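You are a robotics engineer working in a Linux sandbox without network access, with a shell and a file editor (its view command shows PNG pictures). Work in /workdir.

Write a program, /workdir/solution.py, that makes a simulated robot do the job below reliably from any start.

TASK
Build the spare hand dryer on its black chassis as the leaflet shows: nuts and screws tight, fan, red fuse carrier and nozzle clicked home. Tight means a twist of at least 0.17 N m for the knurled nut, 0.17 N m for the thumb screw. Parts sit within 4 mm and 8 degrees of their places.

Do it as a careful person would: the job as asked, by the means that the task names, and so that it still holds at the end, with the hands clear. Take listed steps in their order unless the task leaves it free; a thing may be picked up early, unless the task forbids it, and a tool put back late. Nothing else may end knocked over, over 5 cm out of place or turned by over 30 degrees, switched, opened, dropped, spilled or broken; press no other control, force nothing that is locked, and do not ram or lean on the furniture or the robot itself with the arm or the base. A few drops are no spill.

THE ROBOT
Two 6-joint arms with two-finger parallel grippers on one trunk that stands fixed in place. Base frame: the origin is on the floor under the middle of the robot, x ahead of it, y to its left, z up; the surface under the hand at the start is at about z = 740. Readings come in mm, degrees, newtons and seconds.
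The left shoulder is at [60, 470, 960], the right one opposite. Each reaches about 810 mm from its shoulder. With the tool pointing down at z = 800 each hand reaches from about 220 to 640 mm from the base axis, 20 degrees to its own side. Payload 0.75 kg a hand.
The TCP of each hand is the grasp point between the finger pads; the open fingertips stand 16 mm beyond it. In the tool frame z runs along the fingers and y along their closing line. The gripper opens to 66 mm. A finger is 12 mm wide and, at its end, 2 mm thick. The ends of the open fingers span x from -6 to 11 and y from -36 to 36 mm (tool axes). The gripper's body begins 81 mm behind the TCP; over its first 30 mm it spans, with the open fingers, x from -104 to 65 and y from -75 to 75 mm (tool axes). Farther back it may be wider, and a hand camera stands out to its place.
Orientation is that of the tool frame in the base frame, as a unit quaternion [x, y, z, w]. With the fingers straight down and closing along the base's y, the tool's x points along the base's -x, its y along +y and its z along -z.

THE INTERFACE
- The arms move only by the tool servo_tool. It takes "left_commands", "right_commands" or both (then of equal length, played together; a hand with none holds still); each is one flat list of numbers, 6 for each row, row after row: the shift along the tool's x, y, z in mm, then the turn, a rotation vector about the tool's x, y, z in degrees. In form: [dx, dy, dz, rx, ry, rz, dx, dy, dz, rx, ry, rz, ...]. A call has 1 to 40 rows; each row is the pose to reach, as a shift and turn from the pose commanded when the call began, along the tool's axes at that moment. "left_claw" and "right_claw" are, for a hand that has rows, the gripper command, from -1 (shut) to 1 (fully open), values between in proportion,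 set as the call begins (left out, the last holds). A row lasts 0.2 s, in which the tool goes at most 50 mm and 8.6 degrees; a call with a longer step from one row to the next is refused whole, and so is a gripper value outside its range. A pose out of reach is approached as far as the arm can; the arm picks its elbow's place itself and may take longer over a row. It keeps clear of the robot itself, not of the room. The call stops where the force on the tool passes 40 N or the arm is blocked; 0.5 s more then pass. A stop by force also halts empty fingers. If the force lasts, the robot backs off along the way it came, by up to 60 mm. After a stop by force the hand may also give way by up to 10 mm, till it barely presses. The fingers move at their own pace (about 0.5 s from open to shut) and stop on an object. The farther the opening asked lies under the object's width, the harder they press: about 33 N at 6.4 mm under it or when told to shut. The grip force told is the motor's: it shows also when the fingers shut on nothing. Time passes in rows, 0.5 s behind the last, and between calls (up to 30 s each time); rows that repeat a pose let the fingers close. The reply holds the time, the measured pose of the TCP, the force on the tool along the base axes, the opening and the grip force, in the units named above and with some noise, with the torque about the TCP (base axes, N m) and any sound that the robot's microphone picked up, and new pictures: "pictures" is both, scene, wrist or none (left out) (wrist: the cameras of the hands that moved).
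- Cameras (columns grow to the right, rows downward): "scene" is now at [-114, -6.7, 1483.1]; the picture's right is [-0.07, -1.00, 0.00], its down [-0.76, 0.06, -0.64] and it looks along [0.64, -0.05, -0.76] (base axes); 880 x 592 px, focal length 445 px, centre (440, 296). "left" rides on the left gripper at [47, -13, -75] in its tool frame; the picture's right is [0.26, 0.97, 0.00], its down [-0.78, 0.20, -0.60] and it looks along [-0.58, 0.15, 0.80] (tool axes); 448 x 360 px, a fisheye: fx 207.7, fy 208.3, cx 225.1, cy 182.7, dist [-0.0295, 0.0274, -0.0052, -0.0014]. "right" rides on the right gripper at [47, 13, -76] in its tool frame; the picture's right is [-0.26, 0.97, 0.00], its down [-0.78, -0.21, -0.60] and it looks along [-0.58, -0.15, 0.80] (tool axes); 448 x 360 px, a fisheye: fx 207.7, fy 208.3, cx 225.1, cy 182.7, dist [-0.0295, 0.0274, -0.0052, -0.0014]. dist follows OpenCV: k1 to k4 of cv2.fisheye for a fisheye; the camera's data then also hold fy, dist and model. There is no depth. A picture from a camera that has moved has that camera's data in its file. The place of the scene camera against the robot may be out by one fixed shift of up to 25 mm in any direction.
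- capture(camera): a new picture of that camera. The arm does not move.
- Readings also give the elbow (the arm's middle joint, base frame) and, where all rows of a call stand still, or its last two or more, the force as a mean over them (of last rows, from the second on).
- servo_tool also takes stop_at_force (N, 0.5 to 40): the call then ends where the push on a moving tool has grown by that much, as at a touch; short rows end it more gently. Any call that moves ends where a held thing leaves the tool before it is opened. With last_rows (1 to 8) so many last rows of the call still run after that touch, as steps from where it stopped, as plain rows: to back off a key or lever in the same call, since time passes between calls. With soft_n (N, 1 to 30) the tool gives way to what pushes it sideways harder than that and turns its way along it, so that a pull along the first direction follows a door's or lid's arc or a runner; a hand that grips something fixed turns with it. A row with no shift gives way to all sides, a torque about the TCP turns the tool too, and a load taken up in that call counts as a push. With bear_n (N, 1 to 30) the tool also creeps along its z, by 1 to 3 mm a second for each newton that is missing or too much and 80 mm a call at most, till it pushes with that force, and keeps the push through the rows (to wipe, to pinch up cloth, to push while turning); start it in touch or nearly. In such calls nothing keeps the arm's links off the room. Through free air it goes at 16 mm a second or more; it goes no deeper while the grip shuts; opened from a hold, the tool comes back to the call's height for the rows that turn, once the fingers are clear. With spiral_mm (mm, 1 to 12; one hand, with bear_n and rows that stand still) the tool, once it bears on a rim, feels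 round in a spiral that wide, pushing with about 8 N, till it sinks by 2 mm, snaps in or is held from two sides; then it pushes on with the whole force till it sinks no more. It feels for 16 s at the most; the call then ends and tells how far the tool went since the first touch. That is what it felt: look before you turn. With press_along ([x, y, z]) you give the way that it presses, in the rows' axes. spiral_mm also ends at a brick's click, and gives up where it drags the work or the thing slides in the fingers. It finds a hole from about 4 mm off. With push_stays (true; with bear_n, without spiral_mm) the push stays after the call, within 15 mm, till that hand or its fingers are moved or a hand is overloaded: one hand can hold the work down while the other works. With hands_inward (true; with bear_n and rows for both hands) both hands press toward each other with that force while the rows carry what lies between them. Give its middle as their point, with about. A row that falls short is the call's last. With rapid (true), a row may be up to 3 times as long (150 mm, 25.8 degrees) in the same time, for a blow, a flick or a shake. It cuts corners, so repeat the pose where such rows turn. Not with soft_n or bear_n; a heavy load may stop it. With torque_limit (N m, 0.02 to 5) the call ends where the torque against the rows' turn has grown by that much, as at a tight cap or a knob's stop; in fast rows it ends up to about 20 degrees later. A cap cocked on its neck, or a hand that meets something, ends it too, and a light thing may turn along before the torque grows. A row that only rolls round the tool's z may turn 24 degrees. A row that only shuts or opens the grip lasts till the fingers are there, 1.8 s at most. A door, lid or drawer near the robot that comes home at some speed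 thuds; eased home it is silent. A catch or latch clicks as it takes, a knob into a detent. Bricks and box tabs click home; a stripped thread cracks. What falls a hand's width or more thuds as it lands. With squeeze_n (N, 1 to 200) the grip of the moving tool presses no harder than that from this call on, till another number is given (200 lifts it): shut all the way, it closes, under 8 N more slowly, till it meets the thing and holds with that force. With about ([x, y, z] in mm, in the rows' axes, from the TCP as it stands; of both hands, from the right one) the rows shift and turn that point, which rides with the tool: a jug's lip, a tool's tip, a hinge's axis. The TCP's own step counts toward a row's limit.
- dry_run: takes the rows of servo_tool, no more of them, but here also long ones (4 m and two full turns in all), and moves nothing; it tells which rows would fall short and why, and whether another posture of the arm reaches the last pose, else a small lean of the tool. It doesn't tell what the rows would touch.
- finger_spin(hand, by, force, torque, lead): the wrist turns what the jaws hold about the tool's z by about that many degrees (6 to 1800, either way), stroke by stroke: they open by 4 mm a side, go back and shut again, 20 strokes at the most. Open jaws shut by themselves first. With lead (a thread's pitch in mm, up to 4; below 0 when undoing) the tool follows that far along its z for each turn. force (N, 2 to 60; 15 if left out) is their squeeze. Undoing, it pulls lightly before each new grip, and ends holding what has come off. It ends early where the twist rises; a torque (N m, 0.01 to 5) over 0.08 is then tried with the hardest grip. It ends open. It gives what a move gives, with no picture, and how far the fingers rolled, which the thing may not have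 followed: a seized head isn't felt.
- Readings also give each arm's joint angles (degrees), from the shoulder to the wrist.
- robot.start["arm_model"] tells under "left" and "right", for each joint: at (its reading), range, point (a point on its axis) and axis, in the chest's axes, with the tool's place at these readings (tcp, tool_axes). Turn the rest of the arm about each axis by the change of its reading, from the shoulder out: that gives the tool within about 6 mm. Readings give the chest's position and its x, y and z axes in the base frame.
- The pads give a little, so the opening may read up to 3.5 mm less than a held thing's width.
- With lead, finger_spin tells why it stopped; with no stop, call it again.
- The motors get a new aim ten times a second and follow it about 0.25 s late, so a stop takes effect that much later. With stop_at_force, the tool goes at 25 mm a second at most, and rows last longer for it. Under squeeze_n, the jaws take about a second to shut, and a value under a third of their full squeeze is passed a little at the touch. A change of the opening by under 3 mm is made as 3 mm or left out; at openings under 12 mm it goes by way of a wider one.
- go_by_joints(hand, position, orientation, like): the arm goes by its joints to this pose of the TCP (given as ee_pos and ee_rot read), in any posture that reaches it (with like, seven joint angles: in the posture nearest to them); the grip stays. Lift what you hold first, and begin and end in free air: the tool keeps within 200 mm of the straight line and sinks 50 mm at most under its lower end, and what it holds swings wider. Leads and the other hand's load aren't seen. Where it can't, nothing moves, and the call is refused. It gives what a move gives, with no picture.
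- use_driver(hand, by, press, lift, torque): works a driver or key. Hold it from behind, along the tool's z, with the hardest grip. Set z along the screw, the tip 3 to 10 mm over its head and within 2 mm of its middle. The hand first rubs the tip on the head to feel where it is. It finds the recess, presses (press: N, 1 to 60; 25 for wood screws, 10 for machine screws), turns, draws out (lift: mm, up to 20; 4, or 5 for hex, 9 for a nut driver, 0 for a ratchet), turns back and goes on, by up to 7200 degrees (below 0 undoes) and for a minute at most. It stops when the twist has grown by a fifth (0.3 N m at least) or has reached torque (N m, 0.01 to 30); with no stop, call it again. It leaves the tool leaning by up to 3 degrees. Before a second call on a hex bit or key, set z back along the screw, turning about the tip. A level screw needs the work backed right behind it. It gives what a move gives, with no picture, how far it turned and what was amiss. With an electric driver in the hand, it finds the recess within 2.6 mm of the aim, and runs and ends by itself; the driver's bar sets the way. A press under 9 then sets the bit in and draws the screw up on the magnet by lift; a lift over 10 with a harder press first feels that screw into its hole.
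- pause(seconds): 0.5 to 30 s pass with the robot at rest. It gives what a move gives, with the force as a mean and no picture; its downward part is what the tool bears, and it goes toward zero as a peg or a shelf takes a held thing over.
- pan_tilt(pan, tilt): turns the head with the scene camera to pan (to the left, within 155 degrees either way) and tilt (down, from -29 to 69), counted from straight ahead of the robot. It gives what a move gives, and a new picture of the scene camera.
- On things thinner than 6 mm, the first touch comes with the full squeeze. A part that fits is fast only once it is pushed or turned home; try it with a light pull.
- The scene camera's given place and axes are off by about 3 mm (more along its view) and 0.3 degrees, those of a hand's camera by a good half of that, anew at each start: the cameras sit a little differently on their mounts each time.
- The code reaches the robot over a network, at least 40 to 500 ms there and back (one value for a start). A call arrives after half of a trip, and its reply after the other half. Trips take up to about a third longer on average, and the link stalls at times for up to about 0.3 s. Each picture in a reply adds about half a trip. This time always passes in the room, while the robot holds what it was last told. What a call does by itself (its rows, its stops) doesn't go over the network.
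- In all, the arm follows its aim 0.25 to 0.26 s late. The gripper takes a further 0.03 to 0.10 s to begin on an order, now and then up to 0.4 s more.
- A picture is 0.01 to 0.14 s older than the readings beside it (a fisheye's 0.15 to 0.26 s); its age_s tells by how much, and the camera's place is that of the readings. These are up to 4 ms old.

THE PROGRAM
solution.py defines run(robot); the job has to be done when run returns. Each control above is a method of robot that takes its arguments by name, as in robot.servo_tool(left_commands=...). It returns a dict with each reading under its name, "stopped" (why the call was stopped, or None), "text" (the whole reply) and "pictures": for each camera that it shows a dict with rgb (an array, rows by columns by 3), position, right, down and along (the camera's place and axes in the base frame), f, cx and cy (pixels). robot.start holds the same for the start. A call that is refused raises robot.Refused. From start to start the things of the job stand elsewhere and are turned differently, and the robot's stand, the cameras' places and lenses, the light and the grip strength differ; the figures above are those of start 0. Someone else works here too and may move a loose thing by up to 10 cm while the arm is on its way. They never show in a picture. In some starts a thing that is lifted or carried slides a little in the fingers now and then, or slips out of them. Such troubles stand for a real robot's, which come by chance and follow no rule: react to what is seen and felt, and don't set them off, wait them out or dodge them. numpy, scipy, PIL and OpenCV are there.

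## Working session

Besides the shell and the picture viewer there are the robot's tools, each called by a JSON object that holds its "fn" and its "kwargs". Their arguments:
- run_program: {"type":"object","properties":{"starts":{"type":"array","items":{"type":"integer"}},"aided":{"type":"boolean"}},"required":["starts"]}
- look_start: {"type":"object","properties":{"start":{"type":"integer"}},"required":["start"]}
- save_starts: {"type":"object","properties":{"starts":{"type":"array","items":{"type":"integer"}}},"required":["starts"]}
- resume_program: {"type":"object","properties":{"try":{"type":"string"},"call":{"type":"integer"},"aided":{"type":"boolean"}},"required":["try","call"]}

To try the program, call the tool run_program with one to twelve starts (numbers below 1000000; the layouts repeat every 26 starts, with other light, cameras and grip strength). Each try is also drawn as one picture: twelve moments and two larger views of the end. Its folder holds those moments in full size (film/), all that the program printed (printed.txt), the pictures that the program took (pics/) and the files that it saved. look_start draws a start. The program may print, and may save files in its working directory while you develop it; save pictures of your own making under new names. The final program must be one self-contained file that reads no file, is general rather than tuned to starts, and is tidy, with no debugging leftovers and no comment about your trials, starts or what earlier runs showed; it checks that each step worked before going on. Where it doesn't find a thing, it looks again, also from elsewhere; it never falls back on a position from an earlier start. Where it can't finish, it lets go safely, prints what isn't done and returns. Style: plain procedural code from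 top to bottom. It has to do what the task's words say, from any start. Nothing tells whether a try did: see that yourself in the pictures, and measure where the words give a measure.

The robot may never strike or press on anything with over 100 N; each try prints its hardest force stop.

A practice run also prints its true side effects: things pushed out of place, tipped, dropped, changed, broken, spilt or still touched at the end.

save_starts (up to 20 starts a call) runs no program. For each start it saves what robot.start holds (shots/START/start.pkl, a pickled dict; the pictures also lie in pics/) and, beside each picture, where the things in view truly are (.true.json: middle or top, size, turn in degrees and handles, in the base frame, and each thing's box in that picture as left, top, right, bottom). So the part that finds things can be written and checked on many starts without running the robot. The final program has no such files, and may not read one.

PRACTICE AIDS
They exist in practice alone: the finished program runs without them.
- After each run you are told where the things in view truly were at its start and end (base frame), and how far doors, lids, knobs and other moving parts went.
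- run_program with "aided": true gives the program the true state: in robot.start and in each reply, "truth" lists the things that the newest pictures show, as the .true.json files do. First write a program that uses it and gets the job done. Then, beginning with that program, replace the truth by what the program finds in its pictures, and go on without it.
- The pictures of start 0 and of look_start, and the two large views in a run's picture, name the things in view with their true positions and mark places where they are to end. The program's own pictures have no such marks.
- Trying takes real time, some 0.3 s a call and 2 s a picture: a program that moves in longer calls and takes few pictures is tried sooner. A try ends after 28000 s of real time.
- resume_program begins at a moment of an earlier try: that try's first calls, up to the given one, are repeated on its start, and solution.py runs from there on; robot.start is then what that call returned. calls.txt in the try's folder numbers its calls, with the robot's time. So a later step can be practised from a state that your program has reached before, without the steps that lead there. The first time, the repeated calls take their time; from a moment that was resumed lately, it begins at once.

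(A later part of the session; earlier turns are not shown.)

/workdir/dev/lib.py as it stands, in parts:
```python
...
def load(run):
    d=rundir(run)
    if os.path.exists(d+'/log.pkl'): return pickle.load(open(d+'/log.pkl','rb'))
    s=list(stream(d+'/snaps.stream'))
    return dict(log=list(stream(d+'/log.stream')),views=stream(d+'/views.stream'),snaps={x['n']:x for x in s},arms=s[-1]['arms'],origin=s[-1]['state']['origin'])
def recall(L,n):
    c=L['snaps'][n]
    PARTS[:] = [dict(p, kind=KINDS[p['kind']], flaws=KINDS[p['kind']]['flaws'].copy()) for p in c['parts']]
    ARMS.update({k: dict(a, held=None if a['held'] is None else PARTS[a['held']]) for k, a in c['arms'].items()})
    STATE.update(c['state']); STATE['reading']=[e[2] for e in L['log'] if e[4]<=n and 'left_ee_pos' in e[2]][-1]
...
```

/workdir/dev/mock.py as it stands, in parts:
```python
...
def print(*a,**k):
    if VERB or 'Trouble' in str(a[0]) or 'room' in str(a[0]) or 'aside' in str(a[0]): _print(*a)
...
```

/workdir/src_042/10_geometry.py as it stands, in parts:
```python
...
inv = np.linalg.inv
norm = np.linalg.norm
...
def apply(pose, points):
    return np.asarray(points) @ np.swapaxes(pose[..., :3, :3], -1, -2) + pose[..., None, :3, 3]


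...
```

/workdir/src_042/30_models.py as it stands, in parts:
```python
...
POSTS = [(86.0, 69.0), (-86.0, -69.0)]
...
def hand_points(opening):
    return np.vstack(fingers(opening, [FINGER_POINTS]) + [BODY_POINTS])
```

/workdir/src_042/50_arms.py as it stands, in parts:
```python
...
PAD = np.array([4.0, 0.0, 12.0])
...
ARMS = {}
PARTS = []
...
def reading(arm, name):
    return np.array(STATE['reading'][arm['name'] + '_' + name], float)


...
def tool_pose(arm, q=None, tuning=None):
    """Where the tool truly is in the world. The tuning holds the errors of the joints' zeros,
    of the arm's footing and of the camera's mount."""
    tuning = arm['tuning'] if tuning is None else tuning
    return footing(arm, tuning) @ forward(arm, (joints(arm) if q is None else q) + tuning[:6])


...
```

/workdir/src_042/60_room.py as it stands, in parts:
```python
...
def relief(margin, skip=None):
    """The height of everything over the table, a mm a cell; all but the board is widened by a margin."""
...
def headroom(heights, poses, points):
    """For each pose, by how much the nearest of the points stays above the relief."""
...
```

```bash
cd /workdir; cat src/80_planning.py src/86_room.py; cat dev/harness.py dev/y7.py
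```

```text
# ---------------------------------------------------------------- choosing how to take a part

NEVER = 1e4
TRANSFER = 100
OPEN_BY = 14
TOUCH = -0.5


def opening_for(width):
    return min(width + OPEN_BY, WIDEST)


def tool_costs(arm, tools, opening, maps, slant=3, rise=30):
    """What it costs the arm to be at each tool pose, in tilt and in lack of room. The maps are
    reliefs with a narrow and with a wide margin; slant is how far the closing line may be from level,
    and rise how far the tool must be able to go straight up."""
    tilt = angle_between(tools[:, :3, 2], (0, 0, -1))
    costs = np.full(len(tools), NEVER)
    good = np.nonzero((tilt < 68) & (abs(tools[:, 2, 1]) < np.sin(np.radians(slant))))[0]
    good = good[headroom(maps[0], tools[good], hand_points(opening)[::15]) > TOUCH]
    room = np.minimum(leeway(solve(arm, tools[good])), leeway(solve(arm, shift(z=rise) @ tools[good])) + 2)
    good, room = good[room > 1], room[room > 1]
    tight, wide = [headroom(heights, tools[good], hand_points(opening)) for heights in maps]
    costs[good] = (0.3 * tilt[good] + 0.8 * np.maximum(tilt[good] - 45, 0) + 3 * np.maximum(12 - room, 0)
                   + 60 * abs(tools[good, 2, 1]) + 8 * np.maximum(2.5 - tight, 0) + 25 * (wide < 0) + NEVER * (tight < TOUCH))
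    return costs


def grasps(arm, kind, pose, maps, slant=3, seated=False):
    """For each grip on a part at this pose: the cost of the arm's best way to hold it so, and the
    look-alike of the pose that goes with it. In its seat a screw needs room to be turned a little."""
    alikes = pose @ kind['alike']
    tools = alikes[:, None] @ kind['grips']
    costs, rise = np.empty(tools.shape[:2]), 100 if seated and kind['form'] is COVER else 30
    for width in set(kind['widths']):
        chosen = tools[:, kind['widths'] == width]
        found = tool_costs(arm, chosen.reshape(-1, 4, 4), opening_for(width), maps, slant, rise)
        costs[:, kind['widths'] == width] = found.reshape(chosen.shape[:2])
    if seated:
        tilt = angle_between(tools[..., :3, 2], (0, 0, -1))
        costs += 0.3 * tilt + 5 * np.maximum(tilt - 32, 0)
    if seated and kind['form'] is SCREW:
        costs = np.maximum(costs, np.roll(costs, 1, axis=0))
    return costs.min(0), alikes[costs.argmin(0)]


def free_spots(part, shunned, count=7):
    """Places on the board, well apart, with room to set the part down: those far from the shunned
    points, or if there are none, those that both arms reach."""
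    room = cv2.distanceTransform((abs(relief(0, part)) < 1).astype(np.uint8), cv2.DIST_L2, 5)
    spots = grid(np.arange(-190, 121, 10), np.arange(-370, 371, 10), [0])
    spare = height_at(room, spots) - np.clip(36, 0.65 * part['kind']['radius'], part['kind']['radius'])
    if shunned:
        worth = np.min([norm(spots - point, axis=1) for point in shunned], 0).clip(0, 260) - 0.3 * norm(spots - part['pose'][:3, 3], axis=1)
    else:
        worth = -np.max([norm((spots + STATE['origin'][:3, 3] - arm['shoulder'])[:, :2], axis=1) for arm in ARMS.values()], 0)
    worth, chosen = np.where(spare > 3, worth + 2 * np.minimum(spare, 30), -NEVER), []
    while len(chosen) < count and worth.max() > -NEVER:
        chosen.append(spots[worth.argmax()])
        worth[norm(spots - chosen[-1], axis=1) < 20 + 12 * len(chosen)] = -NEVER
    return np.reshape(chosen, (-1, 3))


def stages(part, shunned=()):
    """The poses in which the part can be set down, and a cost for how easily it tips or rolls there."""
    kind = part['kind']
    lies = kind['lies'] @ shift(*-kind['middle'])
    corners = apply(lies, kind['form']['corners'])
    lowest = corners[..., 2].min(1)
    feet = np.where(corners[..., 2:] < lowest[:, None, None] + 1, corners[..., :2] @ ROUND[:, :2, 0].T, -1)
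    risks = np.minimum(-8 * lowest / np.maximum(feet.max(1).min(1), 0.1), 60)
    spots = free_spots(part, shunned)
    poses = products(shift(*spots.T), shift(z=-lowest) @ lies)
    clear, roomy = [abs(height_at(relief(margin, part), apply(poses, kind['points']))).max(1) < 1 for margin in (6, 16)]
    risks = np.tile(risks, len(spots)) + 20 * ~roomy
    for point in shunned:
        risks += np.maximum(200 - norm(apply(poses, kind['points']) - point, axis=2).min(1), 0)
    return poses[clear], risks[clear]


def ways(part, poses, **options):
    """For each pose and for each arm's every grip: the cost of holding the part so, and the look-alike of the pose."""
    maps = relief(3, part), relief(9, part)
    found = [grasps(arm, part['kind'], pose, maps, **options) for pose in poses for arm in ARMS.values()]
    costs, alikes = [np.array([entry[k] for entry in found]) for k in (0, 1)]
    size = len(poses), 2 * len(part['flaws'])
    return costs.reshape(size) + np.tile(part['flaws'], 2), alikes.reshape(*size, 4, 4)


def plan(part, seat=None, shunned=()):
    """The first transfer of the cheapest way to the seat, which may lead over stages where the part is set
    down and taken anew; without a seat, away from the shunned points. Returns the whole cost, the arm, the grip,
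    the look-alike of the part's pose to take it at, the pose to bring it to, and whether that is the seat."""
    starts, start_poses = ways(part, part['pose'][None], slant=36)
    ends, end_poses = ways(part, [] if seat is None else [seat], seated=True)
    onward = ends
    if seat is None or (starts + ends).min() > 0.8 * TRANSFER and max(starts.min(), ends.min()) < NEVER:
        poses, risks = stages(part, shunned)
        stops, stop_poses = ways(part, poses)
        end_poses = np.vstack([end_poses, stop_poses])
        for _ in range(3):
            remaining = risks + (0 if seat is None else TRANSFER + (stops + onward.min(0)).min(1))
            onward = np.vstack([ends, stops + remaining[:, None]])
    if not len(onward):
        return (NEVER,) + (None,) * 5
    end, way = np.unravel_index((starts + onward).argmin(), onward.shape)
    side, grip = divmod(way, len(part['flaws']))
    return starts[0, way] + onward[end, way], list(ARMS.values())[side], grip, start_poses[0, way], end_poses[end, way], end < len(ends)


# ---------------------------------------------------------------- making room for the hands

# The ways to drag the chassis: by which post, and by what offset. How it then turns goes by the radius of its friction.
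DRAGS = [((*post, 83), distance * way) for distance in (22, 36) for way in ROUND[::3, :3, 0] for post in POSTS]
FRICTION_RADIUS = 140


def dragged(post, offset):
    """The pose of the chassis after a post is dragged by an offset."""
    pose = named('chassis')[0]['pose']
    reach = pose[:3, :3] @ post * (1, 1, 0)
    around = np.cross((0, 0, 1), reach)
    spin = around @ offset / (FRICTION_RADIUS ** 2 + reach @ reach)
    return nudge(pose, np.r_[offset - spin * around, 0, 0, np.degrees(spin)])


def supposing(pose, question):
    """The answer to a question if the chassis were at this pose."""
    chassis = named('chassis')[0]
    was = chassis['pose']
    move_work(chassis, pose)
    answer = question()
    move_work(chassis, was)
    return answer


def best_drag(post, offset):
    """The cost, the arm and the tool's first pose for a drag; the chassis must stay near its place and push nothing."""
    end = dragged(post, offset)
    loose = [part for part in PARTS if not part['home'] and part['pose'] is not None]
    if work()['kind']['form'] is COVER or norm(end[:2, 3]) > 38 or any(
            (abs(apply(inv(end) @ part['pose'], part['kind']['points'])[:, :2]) < (106, 91)).all(1).any() for part in loose):
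        return NEVER, None, None
    tools = products(named('chassis')[0]['pose'], shift(*post), ROUND, turn('y', np.arange(135, 226, 5)), shift(*-PAD))

    def costs_at(way):
        maps = relief(3), relief(9)
        return [tool_costs(arm, shift(*way + (0, 0, 14)) @ tools, 26, maps) for arm in ARMS.values()]

    costs = np.maximum(costs_at(0 * offset), supposing(end, lambda: costs_at(offset)))
    side, tool = np.unravel_index(costs.argmin(), costs.shape)
    return costs.min(), list(ARMS.values())[side], tools[tool]


def drag(post, offset):
    """Takes the chassis by a post and drags it; the command leads ever more, till the hand has got there."""
    _, arm, tool = best_drag(post, offset)
    if arm is None:
        raise Trouble('no hand can drag the chassis')
    chassis = named('chassis')[0]
    grip = inv(chassis['pose']) @ tool
    use(arm)
    travel(arm, solve(arm, shift(z=30) @ tool), opening=26)
    tool = sight(snap(arm), chassis) @ grip
    settle(arm, shift(z=18) @ tool, 1.5)
    move(arm, tool, 6)
    stay(arm, opening=0)
    if not has_hold(arm, 12):
        raise Trouble('the fingers missed the post')
    start = tool_pose(arm)
    try:
        for _ in range(6):
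            lack = solve(arm, shift(*offset) @ start) - joints(arm)
            send(arm, np.linspace(arm['command'], arm['command'] + 0.7 * lack, 9)[1:])
            print('   drag', gap(shift(*offset) @ start, tool_pose(arm)), reading(arm, 'wrist_force'))
            if norm(gap(shift(*offset) @ start, tool_pose(arm))[:2]) < 5:
                break
        move(arm, tool_pose(arm), free=False)
    finally:
        move_work(chassis, dragged(post, gap(start @ shift(*PAD), tool_pose(arm) @ shift(*PAD))[:3] * (1, 1, 0)))
    stay(arm, opening=26)
    move(arm, shift(z=30) @ tool_pose(arm), 10)
    for _ in range(2):
        sight(look(apply(chassis['pose'], (0, 0, DECK))[0], 250, lift=25), chassis)


def put_aside(part, shunned):
    cost, arm, grip, start, end, _ = plan(part, shunned=shunned)
    print('  aside', part['kind']['name'], round(cost))
    if cost >= NEVER:
        raise Trouble('the %s cannot be put aside' % part['kind']['name'])
    pick(arm, part, grip, start)
    set_down(arm, end)


def in_the_way(others, is_blocked):
    """Those of the other parts that must go for a block to end; None if that is of no help."""
    poses, culprits = [other['pose'] for other in others], []
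    for other in others:
        other['pose'] = None
    hopeless = is_blocked()
    for other, pose in zip(others, poses):
        other['pose'] = pose
        if not hopeless and is_blocked():
            other['pose'] = None
            culprits.append(other)
    for other, pose in zip(others, poses):
        other['pose'] = pose
    return None if hopeless else culprits


def make_room(part, seat, is_blocked):
    """Puts aside what keeps the hands from a part or its seat, and drags the chassis if need be. Returns whether it could."""
    places = [part['pose'][:3, 3], seat[:3, 3]]
    others = [other for other in PARTS if not other['home'] and other is not part and len(other['flaws'])
              and min(norm(other['pose'][:3, 3] - place) for place in places) < 220 + other['kind']['radius']]
    culprits, chosen = in_the_way(others, is_blocked), None
    for post, offset in DRAGS if culprits is None else []:
        def stays_blocked():
            return best_drag(post, offset)[0] >= NEVER or any(supposing(dragged(post, share * offset), is_blocked) for share in (1, 0.8))

        found = in_the_way(others, stays_blocked)
        if found is not None and (chosen is None or len(found) < len(culprits)):
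            culprits, chosen = found, (post, offset)
        if culprits == []:
            break
    print('  room', chosen, culprits and [other['kind']['name'] for other in culprits])
    for other in culprits or []:
        put_aside(other, places)
    if chosen:
        drag(*chosen)
    return culprits is not None

# ---- development harness
import pickle, time, traceback, sys, os, resource
np.set_printoptions(precision=2, suppress=True, linewidth=170)
T0 = time.time(); LIMIT = [3.2 * 3600]; COUNT = [0]; TRUTH = [None]
class Abort(BaseException): pass
def put(name, thing):
    with open(name + '.stream', 'ab') as f: pickle.dump(thing, f)
def stream(path):
    with open(path, 'rb') as f:
        while True:
            try: yield pickle.load(f)
            except EOFError: return
_print = print
def print(*a, **k):
    with open('debug.txt', 'a') as f: _print('%4d' % COUNT[0], *a, file=f)
def tell(*a): _print(*a); print(*a)
def snapshot():
    ps = [dict(p, kind=p['kind']['name'], flaws={i: f for i, f in enumerate(p['flaws'] - p['kind']['flaws']) if f}) for p in PARTS]
    arms = {n: dict(a, held=None if a['held'] is None else [p is a['held'] for p in PARTS].index(True), sightings=[]) for n, a in ARMS.items()}
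    return dict(parts=ps, arms=arms, state={k: v for k, v in STATE.items() if k not in ('robot', 'reading', 'scene')}, n=COUNT[0])
_call = call
def call(control, **kw):
    t = time.time()
    put('snaps', snapshot())
    if t - T0 > LIMIT[0]: raise Abort()
    r = _call(control, **kw); COUNT[0] += 1
    put('log', (control, kw, {k: v for k, v in r.items() if k not in ('pictures',)}, time.time() - t, COUNT[0]))
    if r.get('truth'): TRUTH[0] = r['truth']
    if r.get('stopped'): print('STOPPED', r['stopped'])
    if r.get('heard'): print('HEARD', r['heard'])
    for k in r:
        if 'out of reach' in k: print('SHORT', r[k])
    return r
def keep(view, **extra):
    put('views', dict({k: v for k, v in view.items() if k not in ('tone', 'grain', 'hues', 'rgb', 'clear')}, rgb=view['rgb'].astype('u1'),
        clear=np.packbits(view['clear'] > .5), call=COUNT[0], truth=TRUTH[0], parts=[(p['kind']['name'], p['pose']) for p in PARTS], **extra))
def checkpoint(name):
    print('@', name, 'clock %.0f' % STATE['reading']['clock'], 'real %.0f' % (time.time() - T0), 'cpu %.0f' % time.process_time(),
          'rss', resource.getrusage(resource.RUSAGE_SELF).ru_maxrss // 1024)
def restore(robot, name, n):
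    path = '/workdir/runs/%s/snaps' % name
    c = pickle.load(open(path + '.pkl', 'rb'))[n] if os.path.exists(path + '.pkl') else [s for s in stream(path + '.stream') if s['n'] == n][-1]
    PARTS[:] = [dict(p, kind=KINDS[p['kind']], flaws=KINDS[p['kind']]['flaws'].copy()) for p in c['parts']]
    ARMS.update({k: dict(dict(exact=True, taken=None), **dict(a, held=None if a['held'] is None else PARTS[a['held']])) for k, a in c['arms'].items()})
    STATE.update(c['state'], robot=robot, reading=robot.start); COUNT[0] = n
def compare():
    ts = TRUTH[0] or []; board = [t for t in ts if 'board' in t['name'] and 'sensor' not in t['name']]
    if not board: return
    o = np.array([board[0]['centre'][0] + 35, board[0]['centre'][1], 749.0]) - PARTS[0]['pose'][:3, 3]; bad = []
    for p in PARTS[1:]:
        c = [t for t in ts if t['name'].endswith(p['kind']['name'])]
        if c and p['pose'] is not None:
            m = middle_of(p['kind'], p['pose']); t = min(c, key=lambda t: norm(t['centre'] - o - m)); d = t['centre'] - o - m
            if norm(d) > 3.5: bad.append('%s%s %s tilt %s' % (p['kind']['name'], '*' * p['home'], d.round(), t['tilt']))
    if bad: print('TRUTH', '; '.join(bad))
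_snap, _scene_view, _watch, _take_stock, _persist, _run = snap, scene_view, watch, take_stock, persist, run
def snap(arm):
    v = _snap(arm); f = sys._getframe(1)
    keep(v, tag=(f.f_back if f.f_code.co_name == 'look' else f).f_code.co_name, held=arm['held'] and arm['held']['kind']['name'], hold=arm.get('hold')); return v
def scene_view():
    v = _scene_view(); keep(v, tag='scene'); STATE['truth'] = TRUTH[0]
    if STATE['scene'] is None and len(PARTS) > 1 and PARTS[1]['pose'] is not None: STATE['scene'] = v['tone']
    return v
def watch(*a):
    _watch(*a); TRUTH[0] = STATE.pop('truth', None); compare()
def take_stock():
    checkpoint('calibrated'); _take_stock(); checkpoint('stock')
def persist(task, *a):
    if task is not install: return _persist(task, *a)
    step = a[0]
    try: _persist(task, step)
    except Exception as e:
        print('FAILED', step['name'], e)
        if not isinstance(e, Trouble): print(traceback.format_exc())
        try:
            free_hands()
        except Exception: print(traceback.format_exc())
        if step['name'] in ('cover', 'motor', 'motor mount'): raise Abort()
    checkpoint(step['name'])
def guarded(f, *a):
    try: f(*a)
    except Abort: print('ABORTED')
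    except Exception: print(traceback.format_exc())
    put('snaps', snapshot()); checkpoint('end'); _print('real %.0f' % (time.time() - T0))
def run(robot): guarded(_run, robot)
LIMIT[0]=2.8*3600; ATTEMPTS=5
```

```bash
cd /workdir; ls runs | tail -14; R=$(ls -d runs/046*228*); echo $R; awk '$1>=150 && $1<=260' $R/debug.txt | cut -c1-190 | head -80; cat dev/lib.py
```

```text
044_start166
045_start166
046_start158
046_start209
046_start211
046_start213
046_start219
046_start221
046_start224
046_start228
046_start229
046_start230
046_start231
046_start233
runs/046_start228
 152    hold [-0.77  0.04 -0.01  0.1  -1.52 -0.08] 0.51 16.8 [-2.4  0.1  5.1 -0.2  2.2  0.7] 0.65
 155    hold [-0.12  0.   -0.01 -0.    0.03  0.01] 0.49 16.8 [-1.2  0.   4.  -0.1  6.5  0.2] 0.78
 155    sight chassis [ 0.36 -0.98  0.09  0.03  0.16 -0.08] 0.74 831
 159    land [-2.42 -0.23 -6.23 -0.11  0.28  0.38] 2.4
 161    lowered [-1.15  0.52  1.52  0.1   0.23 -0.26] [-5.1 -3.   8.4]
 166    sight chassis [-0.36  0.55 -0.08  0.07  0.2   0.15] 0.72 1212
 168    sight chassis [-0.25  0.51 -0.26  0.01 -0.19 -0.25] 0.72 942
 168    seat [   0.12    0.22   -0.02   -1.6     0.77 -179.94] 0.76 0.3 1.1
 168 @ motor mount clock 451 real 771 cpu 77 rss 256
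 168 Done: motor mount.
 170   room None None
 170 Trouble: no hand can bring the motor mount to its place.
 171   watch motor mount 0.0
 177   inspect motor mount [134.  66.   4.] 2 0.9 0.37
 177   room ((-86.0, -69.0, 83), array([-22.,   0.,   0.])) []
 179    sight chassis [-0.53  0.14  0.25  0.02  0.06  0.2 ] 0.79 1220
 185    drag [18.06 -0.74  0.15  0.69 -1.77 -0.16] [20.   7.7  0. ]
 186    drag [ 7.69 -1.94 -0.14  0.22 -0.67 -0.48] [17.4  6.5 -0.4]
 187    drag [ 0.49 -1.85 -0.4   0.05  0.08 -0.55] [12.3  4.  -0.3]
 192    sight chassis [ 3.37 -2.64  0.32 -0.07 -0.05 -1.43] 0.81 1299
 194    sight chassis [-0.33  0.01  0.1  -0.05  0.01  0.03] 0.81 1286
 194   plan 129 right True 35.0
 197    seen [-0.05 -0.32  0.   -0.01  0.01 -0.02] 0.74
 203 STOPPED stopped in row 5 (right hand): the force on the tool passed its limit at 40 N (the readings are from after the stop); the commanded pose is now the measured one
 203 Trouble: the right arm was stopped in row 5 (right hand): the force on the tool passed its limit at 40 N (the readings are from after the stop); the commanded pose is now the measured o
 206   watch motor mount 0.33
 211   inspect motor mount [134.  65.   4.] 2 0.91 0.35
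 211   plan 131 right True 35.0
 215    seen [ 0.35 -0.25  0.   -0.01  0.01 -0.04] 0.89
 221 STOPPED stopped in row 5 (right hand): the force on the tool passed its limit at 40 N (the readings are from after the stop); the commanded pose is now the measured one
 221 Trouble: the right arm was stopped in row 5 (right hand): the force on the tool passed its limit at 40 N (the readings are from after the stop); the commanded pose is now the measured o
 224   watch motor mount 0.0
 229   inspect motor mount [134.  65.   5.] 2 0.9 0.48
 229   plan 148 right True 35.0
 233    seen [ 0.13 -0.28  0.   -0.01  0.01  0.03] 0.85
 238 STOPPED stopped in row 5 (right hand): the force on the tool passed its limit at 40 N (the readings are from after the stop); the commanded pose is now the measured one
 238 Trouble: the right arm was stopped in row 5 (right hand): the force on the tool passed its limit at 40 N (the readings are from after the stop); the commanded pose is now the measured o
 241   watch motor mount 0.0
 246   inspect motor mount [134.  66.   5.] 2 0.89 0.41
 246   plan 144 right True 35.0
 250    seen [ 0.25  0.01  0.   -0.02  0.01  0.  ] 0.93
 256    at [ 6.22  2.77 17.56  1.06 -1.5  -0.01]
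 257 Trouble: the motor mount is not in the fingers.
 257 FAILED motor mount it does not work
 260 ABORTED
 260 @ end clock 763 real 1608 cpu 293 rss 256
import glob,pickle,json,time,sys,os
for _f in sorted(glob.glob('/workdir/src/*.py')): exec(compile(open(_f).read(),_f,'exec'))
np.set_printoptions(precision=2, suppress=True, linewidth=170)
def tile(ims,n):
    ims=list(ims)
    while len(ims)%n: ims.append(ims[0]*0)
    return np.vstack([np.hstack(ims[i:i+n]) for i in range(0,len(ims),n)])
def out(im,name='m'): cv2.imwrite(f'/workdir/pics/{name}.png',np.ascontiguousarray(np.clip(im,0,255).astype('u1')[...,::-1]))
def draw(view,items,z=2,centre=None,size=None,gamma=1,mask=False):
    im=255*(view['rgb']/255)**gamma
    if mask: im=im*(0.6+0.4*view['clear'][...,None])+(1-view['clear'][...,None])*np.array([0,0,60])
    o=np.zeros(2)
    if centre is not None:
        o=np.round(project(view,np.array(centre,float))-np.array(size)/z/2); w,h=size
    else: h,w=int(im.shape[0]*z),int(im.shape[1]*z)
    M=np.array([[z,0,-o[0]*z+(z-1)/2],[0,z,-o[1]*z+(z-1)/2]],float)
    im=np.clip(cv2.warpAffine(im.astype('f4'),M,(w,h),flags=cv2.INTER_CUBIC),0,255).astype('u1').copy()
    for k,(form,pose) in enumerate(items):
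        U=seen_edges(form,pose,view)[1]
        for u in (U-o)*z+(z-1)/2:
            if abs(u).max()<1e4: cv2.circle(im,(int(round(u[0])),int(round(u[1]))),0 if z<3 else 1,[(255,0,0),(0,255,0),(0,255,255),(255,0,255)][k%4],-1)
    return im
def ortho(view,z,x0,x1,y0,y1,res):
    P=grid(np.arange(x1,x0,-res),np.arange(y1,y0,-res),[z]).reshape(len(np.arange(x1,x0,-res)),-1,3)
    return sample(view['rgb'],project(view,P))
def readtool(r,h):
    T=shift(*r[h+'_ee_pos']); T[:3,:3]=Rotation.from_quat(r[h+'_ee_rot']).as_matrix(); return T
def bundle(make,par,groups,sig=2.0,rounds=(5,4,3,2,2,2),fixed=(),quiet=False):
    """groups: dict(views,pose,spread,arg,blockers). make(par,arg)->form"""
    keys=[k for k in par if k not in fixed]; par=dict(par); p0=dict(par)
    for g in groups: g.setdefault('exp',g['pose'])
    for R in rounds:
        cache={}
        A=np.eye(len(keys))/sig**2; b=np.array([p0[k]-par[k] for k in keys])/sig**2; ms=[]
        for g in groups:
            a=g.get('arg')
            if a not in cache:
                f=make(par,a); ds=[]
                for k in keys:
                    f2=make({**par,k:par[k]+1e-4},a)
                    ds.append((f2['edges'][:,0]-f['edges'][:,0])/1e-4 if f2['edges'].shape==f['edges'].shape and abs(f2['edges'][:,0]-f['edges'][:,0]).max()<1e-3 else 0*f['edges'][:,0])
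                from scipy.spatial import cKDTree
                cache[a]=f,np.array(ds),cKDTree(f['edges'][:,0])
            f,ds,tree=cache[a]; bl=g.get('blockers',())
            g['pose'],_,m,t=fit(f,g['pose'],g['views'],g['spread'],(R,R,max(2,R-1)),g['exp']); T=g['pose']; g['m']=m/max(t,1); ms.append(g['m'])
            rows=[]
            for v in g['views']:
                P,U,J,N,ln,sg=seen_edges(f,T,v); off,sure=edge_offsets(v,U,N,sg,R)
                i=tree.query(apply(inv(T),P))[1]; pull=np.einsum('ni,nij->nj',N,J)
                w=sure*np.minimum(ln,6)/3*(sample(v['clear'],U)>.99)/(1+(off/max(.6,R/3))**2)**2
                rows.append(np.c_[np.einsum('knj,nj->nk',ds[:,i],pull@T[:3,:3]),pull,np.radians(np.cross(P-T[:3,3],pull)),off]*np.sqrt(w)[:,None])
            r=np.vstack(rows); H=r.T@r; n=len(keys); pr=np.diag(1/np.square(g['spread']))
            H[n:-1,n:-1]+=pr; H[n:-1,-1]+=pr@gap(T,g['exp'])
            Q=H[:n,n:-1]@inv(H[n:-1,n:-1]); A+=H[:n,:n]-Q@H[n:-1,:n]; b+=H[:n,-1]-Q@H[n:-1,-1]
        d=np.linalg.solve(A,b); par.update({k:par[k]+x for k,x in zip(keys,d)})
    if not quiet: print({k:round(float(par[k]),2) for k in keys},'match',np.round(np.percentile(ms,[10,50,90]),2))
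    return par
def revive(v):
    h,w=v['rgb'].shape[:2]
    pic=dict(rgb=v['rgb'],f=v['focal'][0],fy=v['focal'][1],cx=v['centre'][0]+.5,cy=v['centre'][1]+.5)
    if v['lens'] is not None: pic.update(model='fisheye',dist=v['lens'][:-1][::-1])
    n=make_view(pic,v['pose']); n.update({k:x for k,x in v.items() if k not in('rgb','clear')}); n['clear']=np.unpackbits(v['clear'])[:h*w].reshape(h,w).astype('f4'); return n
def stream(path):
    with open(path, 'rb') as f:
        while True:
            try: yield pickle.load(f)
            except EOFError: return
def rundir(run): return '/workdir/runs/'+run if os.path.exists('/workdir/runs/'+run) else glob.glob(f'/workdir/runs/{run}*')[0]
def load(run):
    d=rundir(run)
    if os.path.exists(d+'/log.pkl'): return pickle.load(open(d+'/log.pkl','rb'))
    s=list(stream(d+'/snaps.stream'))
    return dict(log=list(stream(d+'/log.stream')),views=stream(d+'/views.stream'),snaps={x['n']:x for x in s},arms=s[-1]['arms'],origin=s[-1]['state']['origin'])
def recall(L,n):
    c=L['snaps'][n]
    PARTS[:] = [dict(p, kind=KINDS[p['kind']], flaws=KINDS[p['kind']]['flaws'].copy()) for p in c['parts']]
    ARMS.update({k: dict(a, held=None if a['held'] is None else PARTS[a['held']]) for k, a in c['arms'].items()})
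    STATE.update(c['state']); STATE['reading']=[e[2] for e in L['log'] if e[4]<=n and 'left_ee_pos' in e[2]][-1]
def raw(v): return dict(v,rgb=v['rgb'].astype('f4'))
def restore_ck(name):
    c = pickle.load(open('/workdir/ck/%s.pkl' % name, 'rb'))
    PARTS[:] = [dict(p, kind=KINDS[p['kind']]) for p in c['parts']]
    ARMS.update({n: dict(a, held=None if a['held'] is None else PARTS[a['held']]) for n, a in c['arms'].items()})
    STATE.update(c['state'])
    if not named('chassis'): PARTS.insert(0, dict(kind=KINDS['chassis'], pose=EYE, home=True))
def named(n): return [p for p in PARTS if p['kind']['name'] == n]
```

```bash
cd /workdir; R=$(ls -d runs/046*230*); echo $R; awk '$1>=905 && $1<=990' $R/debug.txt | cut -c1-200 | head -70; cat dev/w2.py dev/lg.py dev/t.py
```

```text
runs/046_start230
 905    at [ 0.04  0.86  0.46  0.1   0.11 -0.06]
 908    hold [-0.37  0.22  0.09  0.62 -0.76  0.03] 1.44 22.3 [-0.6  0.2  0.4  0.9 -0.7  0.1] 1.48
 911    hold [ 0.28 -0.01  0.05 -0.01 -0.32 -0.  ] 1.2 22.3 [-0.2 -0.   0.9  0.   0.  -0.1] 1.21
 911    sight chassis [ 0.47 -0.71  0.44  0.03  0.11  0.15] 0.76 1179
 913    land [-0.62 -0.9  -6.06 -0.11  0.31 -0.18] 2.8
 915    lowered [-0.56 -0.89 -0.29 -0.29  0.36 -0.12] [-3.7 -4.5  6.1]
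 920    sight chassis [-0.75  0.01  0.48 -0.1   0.05  0.02] 0.8 1233
 922    sight chassis [ 0.11  0.31  0.06 -0.05  0.07  0.11] 0.7 1578
 922    seat [ 0.1  -0.16 -0.06 -0.16 -1.   75.73] 1.43 0.5 0.9
 922 @ capacitor clock 2375 real 5043 cpu 242 rss 418
 922 Done: capacitor.
 924   plan 63 left True 30.0
 926    seen [-0.08  0.13  0.    0.02  0.06 -0.39] 0.82
 931    at [ 0.08  0.14 -0.51  0.17  0.13 -0.07]
 934    hold [ 0.14  0.28 -0.12  0.41 -0.09 -0.13] 0.82 7.8 [ 0.4  0.3 -0.8  0.4 -0.8 -0.1] 0.84
 937    hold [ 0.08  0.02 -0.   -0.07  0.03  0.18] 0.73 7.8 [ 0.3  0.  -0.5 -0.2 -0.7  0.2] 0.78
 937    sight chassis [ 0.3  -6.76  0.62 -0.05 -0.   -0.38] 0.71 504
 937 Trouble: the arm does not reach.
 943 HEARD thud, thud
 945   watch sensor board 0.8
 949   inspect sensor board [-202.  333.   30.] 2 -0.41 0.02
 951   inspect sensor board [-202.  333.   30.] 3 -0.29 0.45
 957   inspect sensor board [-219. -326.   28.] 2 -0.44 0.2
 960   inspect sensor board [-219. -326.   28.] 3 -0.34 0.28
 964   inspect sensor board [-218.  -96.   24.] 2 -0.42 0.07
 966   inspect sensor board [-218.  -96.   24.] 3 -0.59 0.16
 970   inspect sensor board [-116. -370.   21.] 2 -0.6 0.2
 973   inspect sensor board [-116. -370.   21.] 3 -0.62 0.31
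exec(open('/workdir/dev/lib.py').read())
run=sys.argv[1]; calls=eval(sys.argv[2]); names=sys.argv[3].split(',') if len(sys.argv)>3 else []; z=float(sys.argv[4]) if len(sys.argv)>4 else 1.15
vs=[v for v in stream(rundir(run)+'/views.stream') if not calls or v['call'] in calls]; ims=[]
if not calls: print([(v['call'],v['tag']) for v in vs]); sys.exit()
for v in vs:
    v=raw(v); v['blockers']=[]; items=[(KINDS[n]['form'],p) for n,p in v['parts'] if p is not None and (n in names or 'all' in names)]
    if v['tag']=='scene': im=cv2.resize(draw(v,items,1.5,gamma=.8),(515,414),interpolation=cv2.INTER_AREA) if len(vs)>1 else draw(v,items,1.6,gamma=.8)
    else: im=draw(v,items,z,gamma=.8) if z<1.3 else draw(v,items,z,apply(v['tool'],PAD+(0,0,8))[0],(515,414),.8)
    cv2.putText(im,'%d %s'%(v['call'],v['tag']),(3,14),0,.5,(255,255,0)); ims.append(im)
out(tile(ims,min(3,len(ims))))
exec(open('/workdir/dev/lib.py').read())
run,hand,a,b=sys.argv[1],sys.argv[2],int(sys.argv[3]),int(sys.argv[4])
for c,kw,r,dt,n in stream(rundir(run)+'/log.stream'):
    if a<=n<=b and hand+'_ee_pos' in r:
        print(n,c[:5],[k[:1] for k in kw if 'commands' in k],sum(len(v)//6 for k,v in kw.items() if 'commands' in k),'claw',[round(v,2) for k,v in kw.items() if 'claw' in k],r[hand+'_ee_pos'],'open',r[hand+'_opening'],r[hand+'_grip_force'],'F',r[hand+'_wrist_force'],'T',r[hand+'_ft_torque'],(r.get('stopped') or '')[:60],r.get('heard') or '')
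exec(open('/workdir/dev/lib.py').read())
run,name,a,b=sys.argv[1],sys.argv[2],int(sys.argv[3]),int(sys.argv[4])
for c,kw,r,t,n in stream(rundir(run)+'/log.stream'):
    if a<=n<=b:
        print(n,[(x['centre'],x.get('turn'),x.get('tilt')) for x in r.get('truth') or [] if name in x['name']])
```

```bash
cd /workdir; python dev/w2.py 046_start228 "[197,215,233,250,209,211]" "motor mount,chassis" 1.15; python dev/lg.py 046_start228 right 196 204; python dev/lg.py 046_start228 right 250 257; python dev/t.py 046_start228 mount 197 197
```

```text
196 servo ['r'] 8 claw [] [650.4, -112.8, 788.9] open 33.9 0.0 F [-7.2, -5.3, 3.6] T [-0.12, 0.12, -0.03]  
197 servo ['r'] 2 claw [] [650.5, -112.8, 788.9] open 33.9 0.2 F [-5.8, -5.6, 5.2] T [-0.07, 0.19, 0.05]  
198 servo ['r'] 4 claw [] [652.3, -112.1, 789.6] open 33.9 0.1 F [-8.7, -7.1, 9.6] T [0.12, 0.24, 0.25]  
199 servo ['r'] 4 claw [] [652.0, -112.1, 789.5] open 33.9 0.0 F [-10.8, -6.7, 10.5] T [-0.03, 0.39, 0.01]  
200 servo ['r'] 4 claw [] [651.8, -111.9, 789.3] open 33.9 0.0 F [-8.5, -5.2, 11.3] T [-0.1, 0.4, 0.0]  
201 servo ['r'] 4 claw [] [653.1, -111.6, 789.7] open 33.9 0.0 F [-11.3, -10.1, 13.1] T [-0.04, 0.48, 0.23]  
202 servo ['r'] 7 claw [] [658.0, -108.0, 791.5] open 33.9 0.1 F [-9.4, -7.6, 25.1] T [-0.18, 0.92, 0.26]  
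203 servo ['r'] 5 claw [] [658.2, -107.5, 791.5] open 33.9 0.0 F [-0.4, -0.8, 0.1] T [0.02, 0.03, 0.03] stopped in row 5 (right hand): the force on the tool passed  
204 servo ['r'] 36 claw [] [318.0, -506.6, 1051.5] open 33.9 0.1 F [7.1, -2.0, 3.9] T [-0.05, -0.14, 0.14]  
250 servo ['r'] 2 claw [] [647.1, -114.8, 781.7] open 33.9 0.1 F [-13.3, -10.6, 4.5] T [-0.12, 0.14, 0.05]  
251 servo ['r'] 4 claw [] [649.2, -114.7, 776.0] open 33.9 0.2 F [-14.9, -11.7, 5.2] T [-0.12, 0.14, 0.06]  
252 servo ['r'] 5 claw [] [653.3, -111.9, 774.3] open 33.9 0.1 F [-23.4, -16.9, 16.5] T [0.35, -0.3, 0.35]  
253 servo ['r'] 4 claw [] [654.8, -111.1, 774.7] open 33.9 0.2 F [-25.6, -19.0, 21.8] T [0.61, -0.14, 0.63]  
254 servo ['r'] 4 claw [] [654.2, -111.3, 774.5] open 33.9 0.1 F [-18.5, -14.0, 23.0] T [0.25, 0.06, 0.34]  
255 servo ['r'] 4 claw [] [655.0, -111.4, 774.6] open 33.9 0.2 F [-7.1, -4.4, 23.1] T [0.43, 0.41, 0.42]  
256 servo ['r'] 4 claw [] [655.5, -111.0, 774.8] open 33.9 0.0 F [-5.8, -4.2, 26.4] T [0.39, 0.53, 0.53]  
257 servo ['r'] 1 claw [-1.0] [653.4, -106.1, 774.9] open 0.4 32.7 F [-4.4, -3.6, 26.1] T [0.46, 0.32, 0.46]  
197 [([554.0, -123.0, 771.0], None, 0), ([654.0, -104.0, 755.0], None, 0)]
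```

View /workdir/pics/m.png

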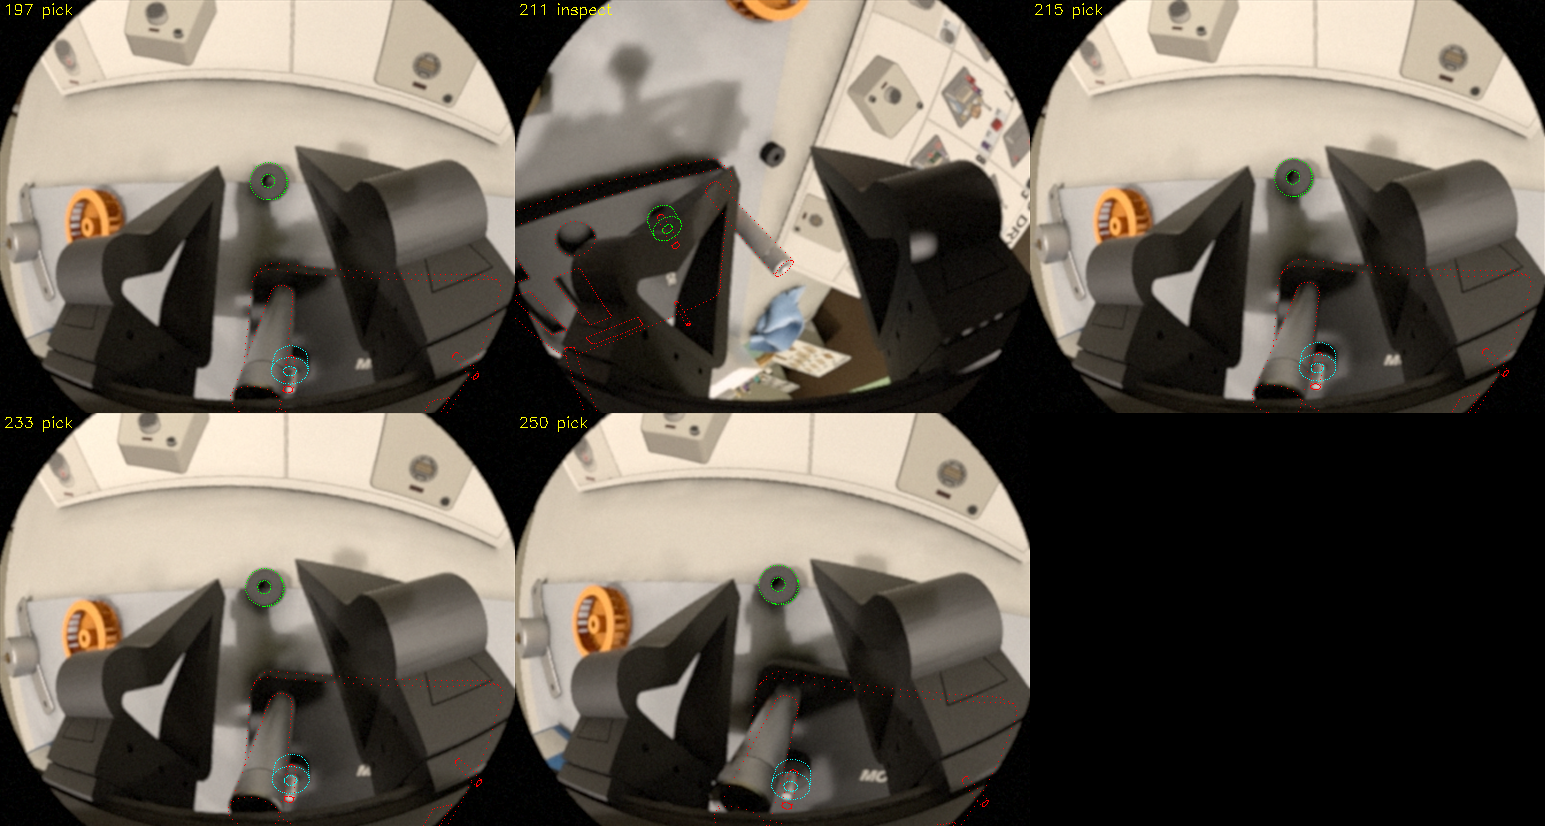

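```bash
cd /workdir; cat src/30_models.py | sed -n 1,87p; cat > dev/q1.py <<'E'
exec(open('/workdir/dev/lib.py').read())
L=load('046_start228')
for n in (197,198,200,202,203,216,220,221,237,238,250,251,252,256):
    recall(L,n); arm=ARMS['right']; T=tool_pose(arm)
    top=apply(PARTS[0]['pose'],np.array([(*POSTS[0],92),(*POSTS[1],92)]))
    p=apply(inv(T),top); i=norm(p,axis=1).argmin()
    print(n,p[i],'room',headroom(relief(0),T[None],hand_points(34)),headroom(relief(3),T[None],hand_points(34)),reading(arm,'wrist_force'),'pad',apply(T,PAD), 'up in tool',T[2,:3])
E
python dev/q1.py
```

```text
# ---------------------------------------------------------------- what the things look like

TONE = np.array([[1 / 3, 1 / 3, 1 / 3], [0.7, -0.7, 0], [0.35, 0.35, -0.7]], np.float32).T
COLOUR_WEIGHT = 0.15
# For each colour: its worth, and the middle and the reach of its lightness, hue and saturation.
ANY = 1e3
COLOURS = {
    'black': (1.0, (-1.8, 0, 0), (1.25, ANY, 0.4)), 'dark': (1.0, (-1.8, 0, 0), (1.3, ANY, 0.4)),
    'brass': (1.0, (0, 72, 0.95), (ANY, 12, 0.6)), 'orange': (1.0, (0, 52, 1.05), (ANY, 14, 0.7)),
    'red': (1.0, (0, 30, 1.1), (ANY, 12, 0.87)), 'tan': (1.0, (-0.3, 67, 0.35), (0.9, 18, 0.18)),
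    'purple': (1.0, (0, -52, 0.5), (ANY, 28, 0.36)), 'blue': (1.0, (0, -120, 0.6), (ANY, 24, 0.43)),
    'green': (1.0, (0, 158, 0.8), (ANY, 30, 0.65)), 'wood': (1.0, (-0.3, 60, 0.6), (0.9, 14, 0.33)),
    'label': (3.0, (0, 75, 0.9), (ANY, 14, 0.55)), 'contact': (3.0, (0, 68, 0.7), (ANY, 20, 0.55)),
    'silver': (2.0, (0, 0, 0), (ANY, ANY, 0.22)), 'grille': (0.5, (-1.2, 0, 0.15), (0.65, ANY, 0.25)),
    'pleats': (0.5, (-0.3, 0, 0), (0.6, ANY, 0.2)), 'white': (0.1, (0.4, 0, 0), (0.28, ANY, 0.2))}

DECK = 15.3
STUDS = [(46.0, 58.0), (46.0, -58.0)]
POSTS = [(86.0, 69.0), (-86.0, -69.0)]
CHASSIS = shape(
    solid(block(200.3, 170.4, 1.1, DECK, rounding=10), 'black', 5),
    *[solid(cylinder(4.6, DECK, 43, *stud), 'steel', 4) for stud in STUDS],
    *[solid(cylinder(12, DECK, 92, *post), 'steel', 4) for post in POSTS],
    mark(block(23.7, 73.7, DECK - 0.1, DECK, -32.2, 0), 'black'),
    mark(block(17.7, 63.7, DECK - 0.1, DECK, -76.2, 0), 'black'),
    mark(block(61.7, 19.7, DECK - 0.1, DECK, -28.2, -66), 'black'),
    mark(block(17.7, 31.7, DECK - 0.1, DECK, -68.2, 60), 'black'),
    mark(cylinder(27.7, DECK - 0.1, DECK, -14.2, 62), 'black'))
BOARD = shape(solid(block(340, 780, -9, 0, -35, 0, rounding=12), 'board', 10))
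BACKDROP = shape(solid(block(150, 440, -9, 340, 275, 10), 'paper', 100), solid(block(200, 600, -9, 100, 250, -480), 'cloth', 100))
HOLDER = shape(solid(block(30, 90, 0, 14, rounding=4), 'wood'))

# Each part stands upright in its own frame, with the origin under its middle.
MOUNT = shape(solid(cylinder(19.6, 0, 12), 'black', 2), *end_marks(6.9, 12, 'black'))
MOTOR = shape(
    solid(block(139.5, 29.5, 0, 3.2, rounding=8), 'steel'),
    solid(np.vstack([cylinder(43.8, 3.2, 32.3), cylinder(40.8, 33, 33.8)[24:]]), 'steel'),
    solid(cylinder(11.5, 33.7, 35.1), 'brass', 2),
    solid(cylinder(4.7, 35.1, 49.4), 'steel', 2),
    solid(cylinder(44.2, 12, 27)[[4, 5, 6, 7, 8, 28, 29, 30, 31, 32]], 'label'),
    *[mark(cylinder(6.7, 3.1, 3.2, x), 'hole', spacing=2) for x in (58, -58)])
NUT = shape(solid(cylinder(22.5, 0, 14), 'brass', 2), *end_marks(5.8, 14, 'black'))
FAN = shape(
    solid(cylinder(55.8, 0, 18.6), 'orange'),
    mark(cylinder(42.6, 18.5, 18.6), 'orange'),
    mark(cylinder(13.7, 15.6, 15.7), 'orange'),
    mark(cylinder(4.6, 15.6, 15.7), 'hole'))
FILTER = shape(solid(block(57.3, 15.7, 0, 55.8), 'blue'), *side_marks(49.2, 15.7, 10.8, 52, 'pleats'))
HEATER = shape(solid(block(69.4, 19.7, 0, 55.7), 'tan'), *side_marks(56.1, 19.7, 15.2, 50.4, 'grille'))
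FUSE = shape(solid(block(27.7, 13.4, 0, 27.8), 'red', 2),
             *side_marks(6, 13.4, 1.9, 8.8, 'contact', 8), *side_marks(6, 13.4, 1.9, 8.8, 'contact', -8))
CAPACITOR = shape(solid(cylinder(23.6, 0, 50.5), 'purple'), mark(cylinder(19.6, 50.4, 51.6), 'silver'))
SENSOR = shape(solid(block(59.7, 13.9, 0, 12.4), 'white'), solid(block(55.5, 2.7, 12.4, 54.8), 'green'),
               solid(block(23.9, 8.9, 36, 49.2), 'dark'))
COVER = shape(
    solid(block(208, 177.8, 0, 88.6, rounding=12), 'white', 6),
    solid(cylinder(44.8, 91.6, 107, -36), 'white'),
    mark(cylinder(37.3, 106.9, 107, -36), 'black'),
    mark(block(11.3, 28.8, 91.5, 91.6, -80.3, rounding=2), 'black'),
    *[mark(cylinder(7.4, 91.5, 91.6, *post), 'black', spacing=2) for post in POSTS])
SCREW = shape(solid(cylinder(24, 10.8, 22.2), 'dark', 2), solid(cylinder(5, 0, 10.8), 'steel', 2))
NOZZLE = shape(solid(cylinder(53.3, 0, 26), 'chrome'),
               *[mark(block(2 * np.sqrt(23.2 ** 2 - y ** 2), 3.7, 25.9, 26, 0, y), 'black') for y in np.arange(-3.5, 4) * 5.9])

# The gripper in its tool frame; a finger's y counts outward from its inner face.
FINGER_TIP = np.array([(x, y, 15.0) for x in (-1.0, 8.9) for y in (-0.1, 1.0)]
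                      + [(x, y, -15.0) for x in (-14.6, 13.8) for y in (4.3, 17.8)])
FINGER_BLADE = np.array([(x, y, z) for xs, ys, z in [((-14.6, 13.8), (4.3, 17.8), -15.0), ((-28, 20), (8, 28), -50)]
                         for x in xs for y in ys])
FINGER_ROOT = np.array([(x, y, z) for y in (7.0, 30.0) for x, z in
                        [(18, -38), (26, -42), (29, -50), (27, -58), (20, -66), (20, -85), (-28, -85), (-28, -50)]])
HAND_BODY = [block(68, 158, -109, -77, -5), block(43, 74, -104, -58, 47), block(83, 58, -139, -88, -67),
             cylinder(84, -235, -105)]


def fingers(opening, pieces=(FINGER_TIP, FINGER_BLADE, FINGER_ROOT)):
    return [(piece + (0, opening / 2, 0)) * (1, side, 1) for side in (1, -1) for piece in pieces]


FINGER_POINTS = np.vstack([surface_points(FINGER_TIP, 5), surface_points(FINGER_BLADE, 8),
                           surface_points(FINGER_ROOT, 14)])
BODY_POINTS = np.vstack([surface_points(corners, 18) for corners in HAND_BODY])


def hand_points(opening):
    return np.vstack(fingers(opening, [FINGER_POINTS]) + [BODY_POINTS])
197 [-11.93  -4.96 -70.03] room [31.12] [31.12] [-5.8 -5.6  5.2] pad [[135.93  66.03  36.38]] up in tool [ 0.61 -0.01 -0.8 ]
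198 [-12.83  -4.6  -70.74] room [30.79] [30.79] [-8.7 -7.1  9.6] pad [[137.71  66.85  37.28]] up in tool [ 0.62 -0.01 -0.79]
200 [-12.92  -4.56 -70.63] room [31.38] [31.38] [-8.5 -5.2 11.3] pad [[137.23  66.95  36.87]] up in tool [ 0.61 -0.02 -0.79]
202 [-16.81  -2.38 -73.62] room [28.26] [-1.02] [-9.4 -7.6 25.1] pad [[143.38  71.17  39.6 ]] up in tool [ 0.64 -0.02 -0.77]
203 [-17.15  -2.01 -73.81] room [28.31] [-0.96] [-0.4 -0.8  0.1] pad [[143.59  71.63  39.59]] up in tool [ 0.64 -0.03 -0.77]
216 [-13.65  -5.35 -71.17] room [31.36] [31.36] [-13.9 -11.3  11.3] pad [[137.85  66.44  36.37]] up in tool [ 0.61 -0.02 -0.8 ]
220 [-17.36  -3.9  -74.05] room [28.89] [28.89] [-8.  -5.2 23.6] pad [[143.64  69.74  38.52]] up in tool [ 0.63 -0.04 -0.78]
221 [-17.61  -3.49 -74.03] room [29.56] [29.56] [1.  1.8 0.4] pad [[143.45  70.19  38.35]] up in tool [ 0.63 -0.04 -0.78]
237 [-13.51  -5.48 -71.48] room [31.07] [31.07] [-15.8 -12.3  21.8] pad [[138.29  65.03  36.2 ]] up in tool [ 0.61 -0.02 -0.79]
238 [-17.74  -5.81 -73.86] room [30.37] [30.37] [ 5.2  3.4 -0.5] pad [[144.21  66.13  38.41]] up in tool [ 0.62 -0.02 -0.78]
250 [ -5.01  -9.62 -73.11] room [23.29] [23.29] [-13.3 -10.6   4.5] pad [[132.32  64.44  29.03]] up in tool [ 0.6  -0.02 -0.8 ]
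251 [ -2.57  -9.99 -78.86] room [18.39] [18.39] [-14.9 -11.7   5.2] pad [[134.38  64.59  23.43]] up in tool [ 0.6  -0.02 -0.8 ]
252 [ -3.52  -8.58 -83.04] room [14.54] [14.54] [-23.4 -16.9  16.5] pad [[138.44  67.55  22.01]] up in tool [ 0.62 -0.02 -0.78]
256 [ -4.96  -8.76 -84.07] room [13.52] [13.52] [-5.8 -4.2 26.4] pad [[140.64  68.49  22.64]] up in tool [ 0.63 -0.03 -0.78]
```

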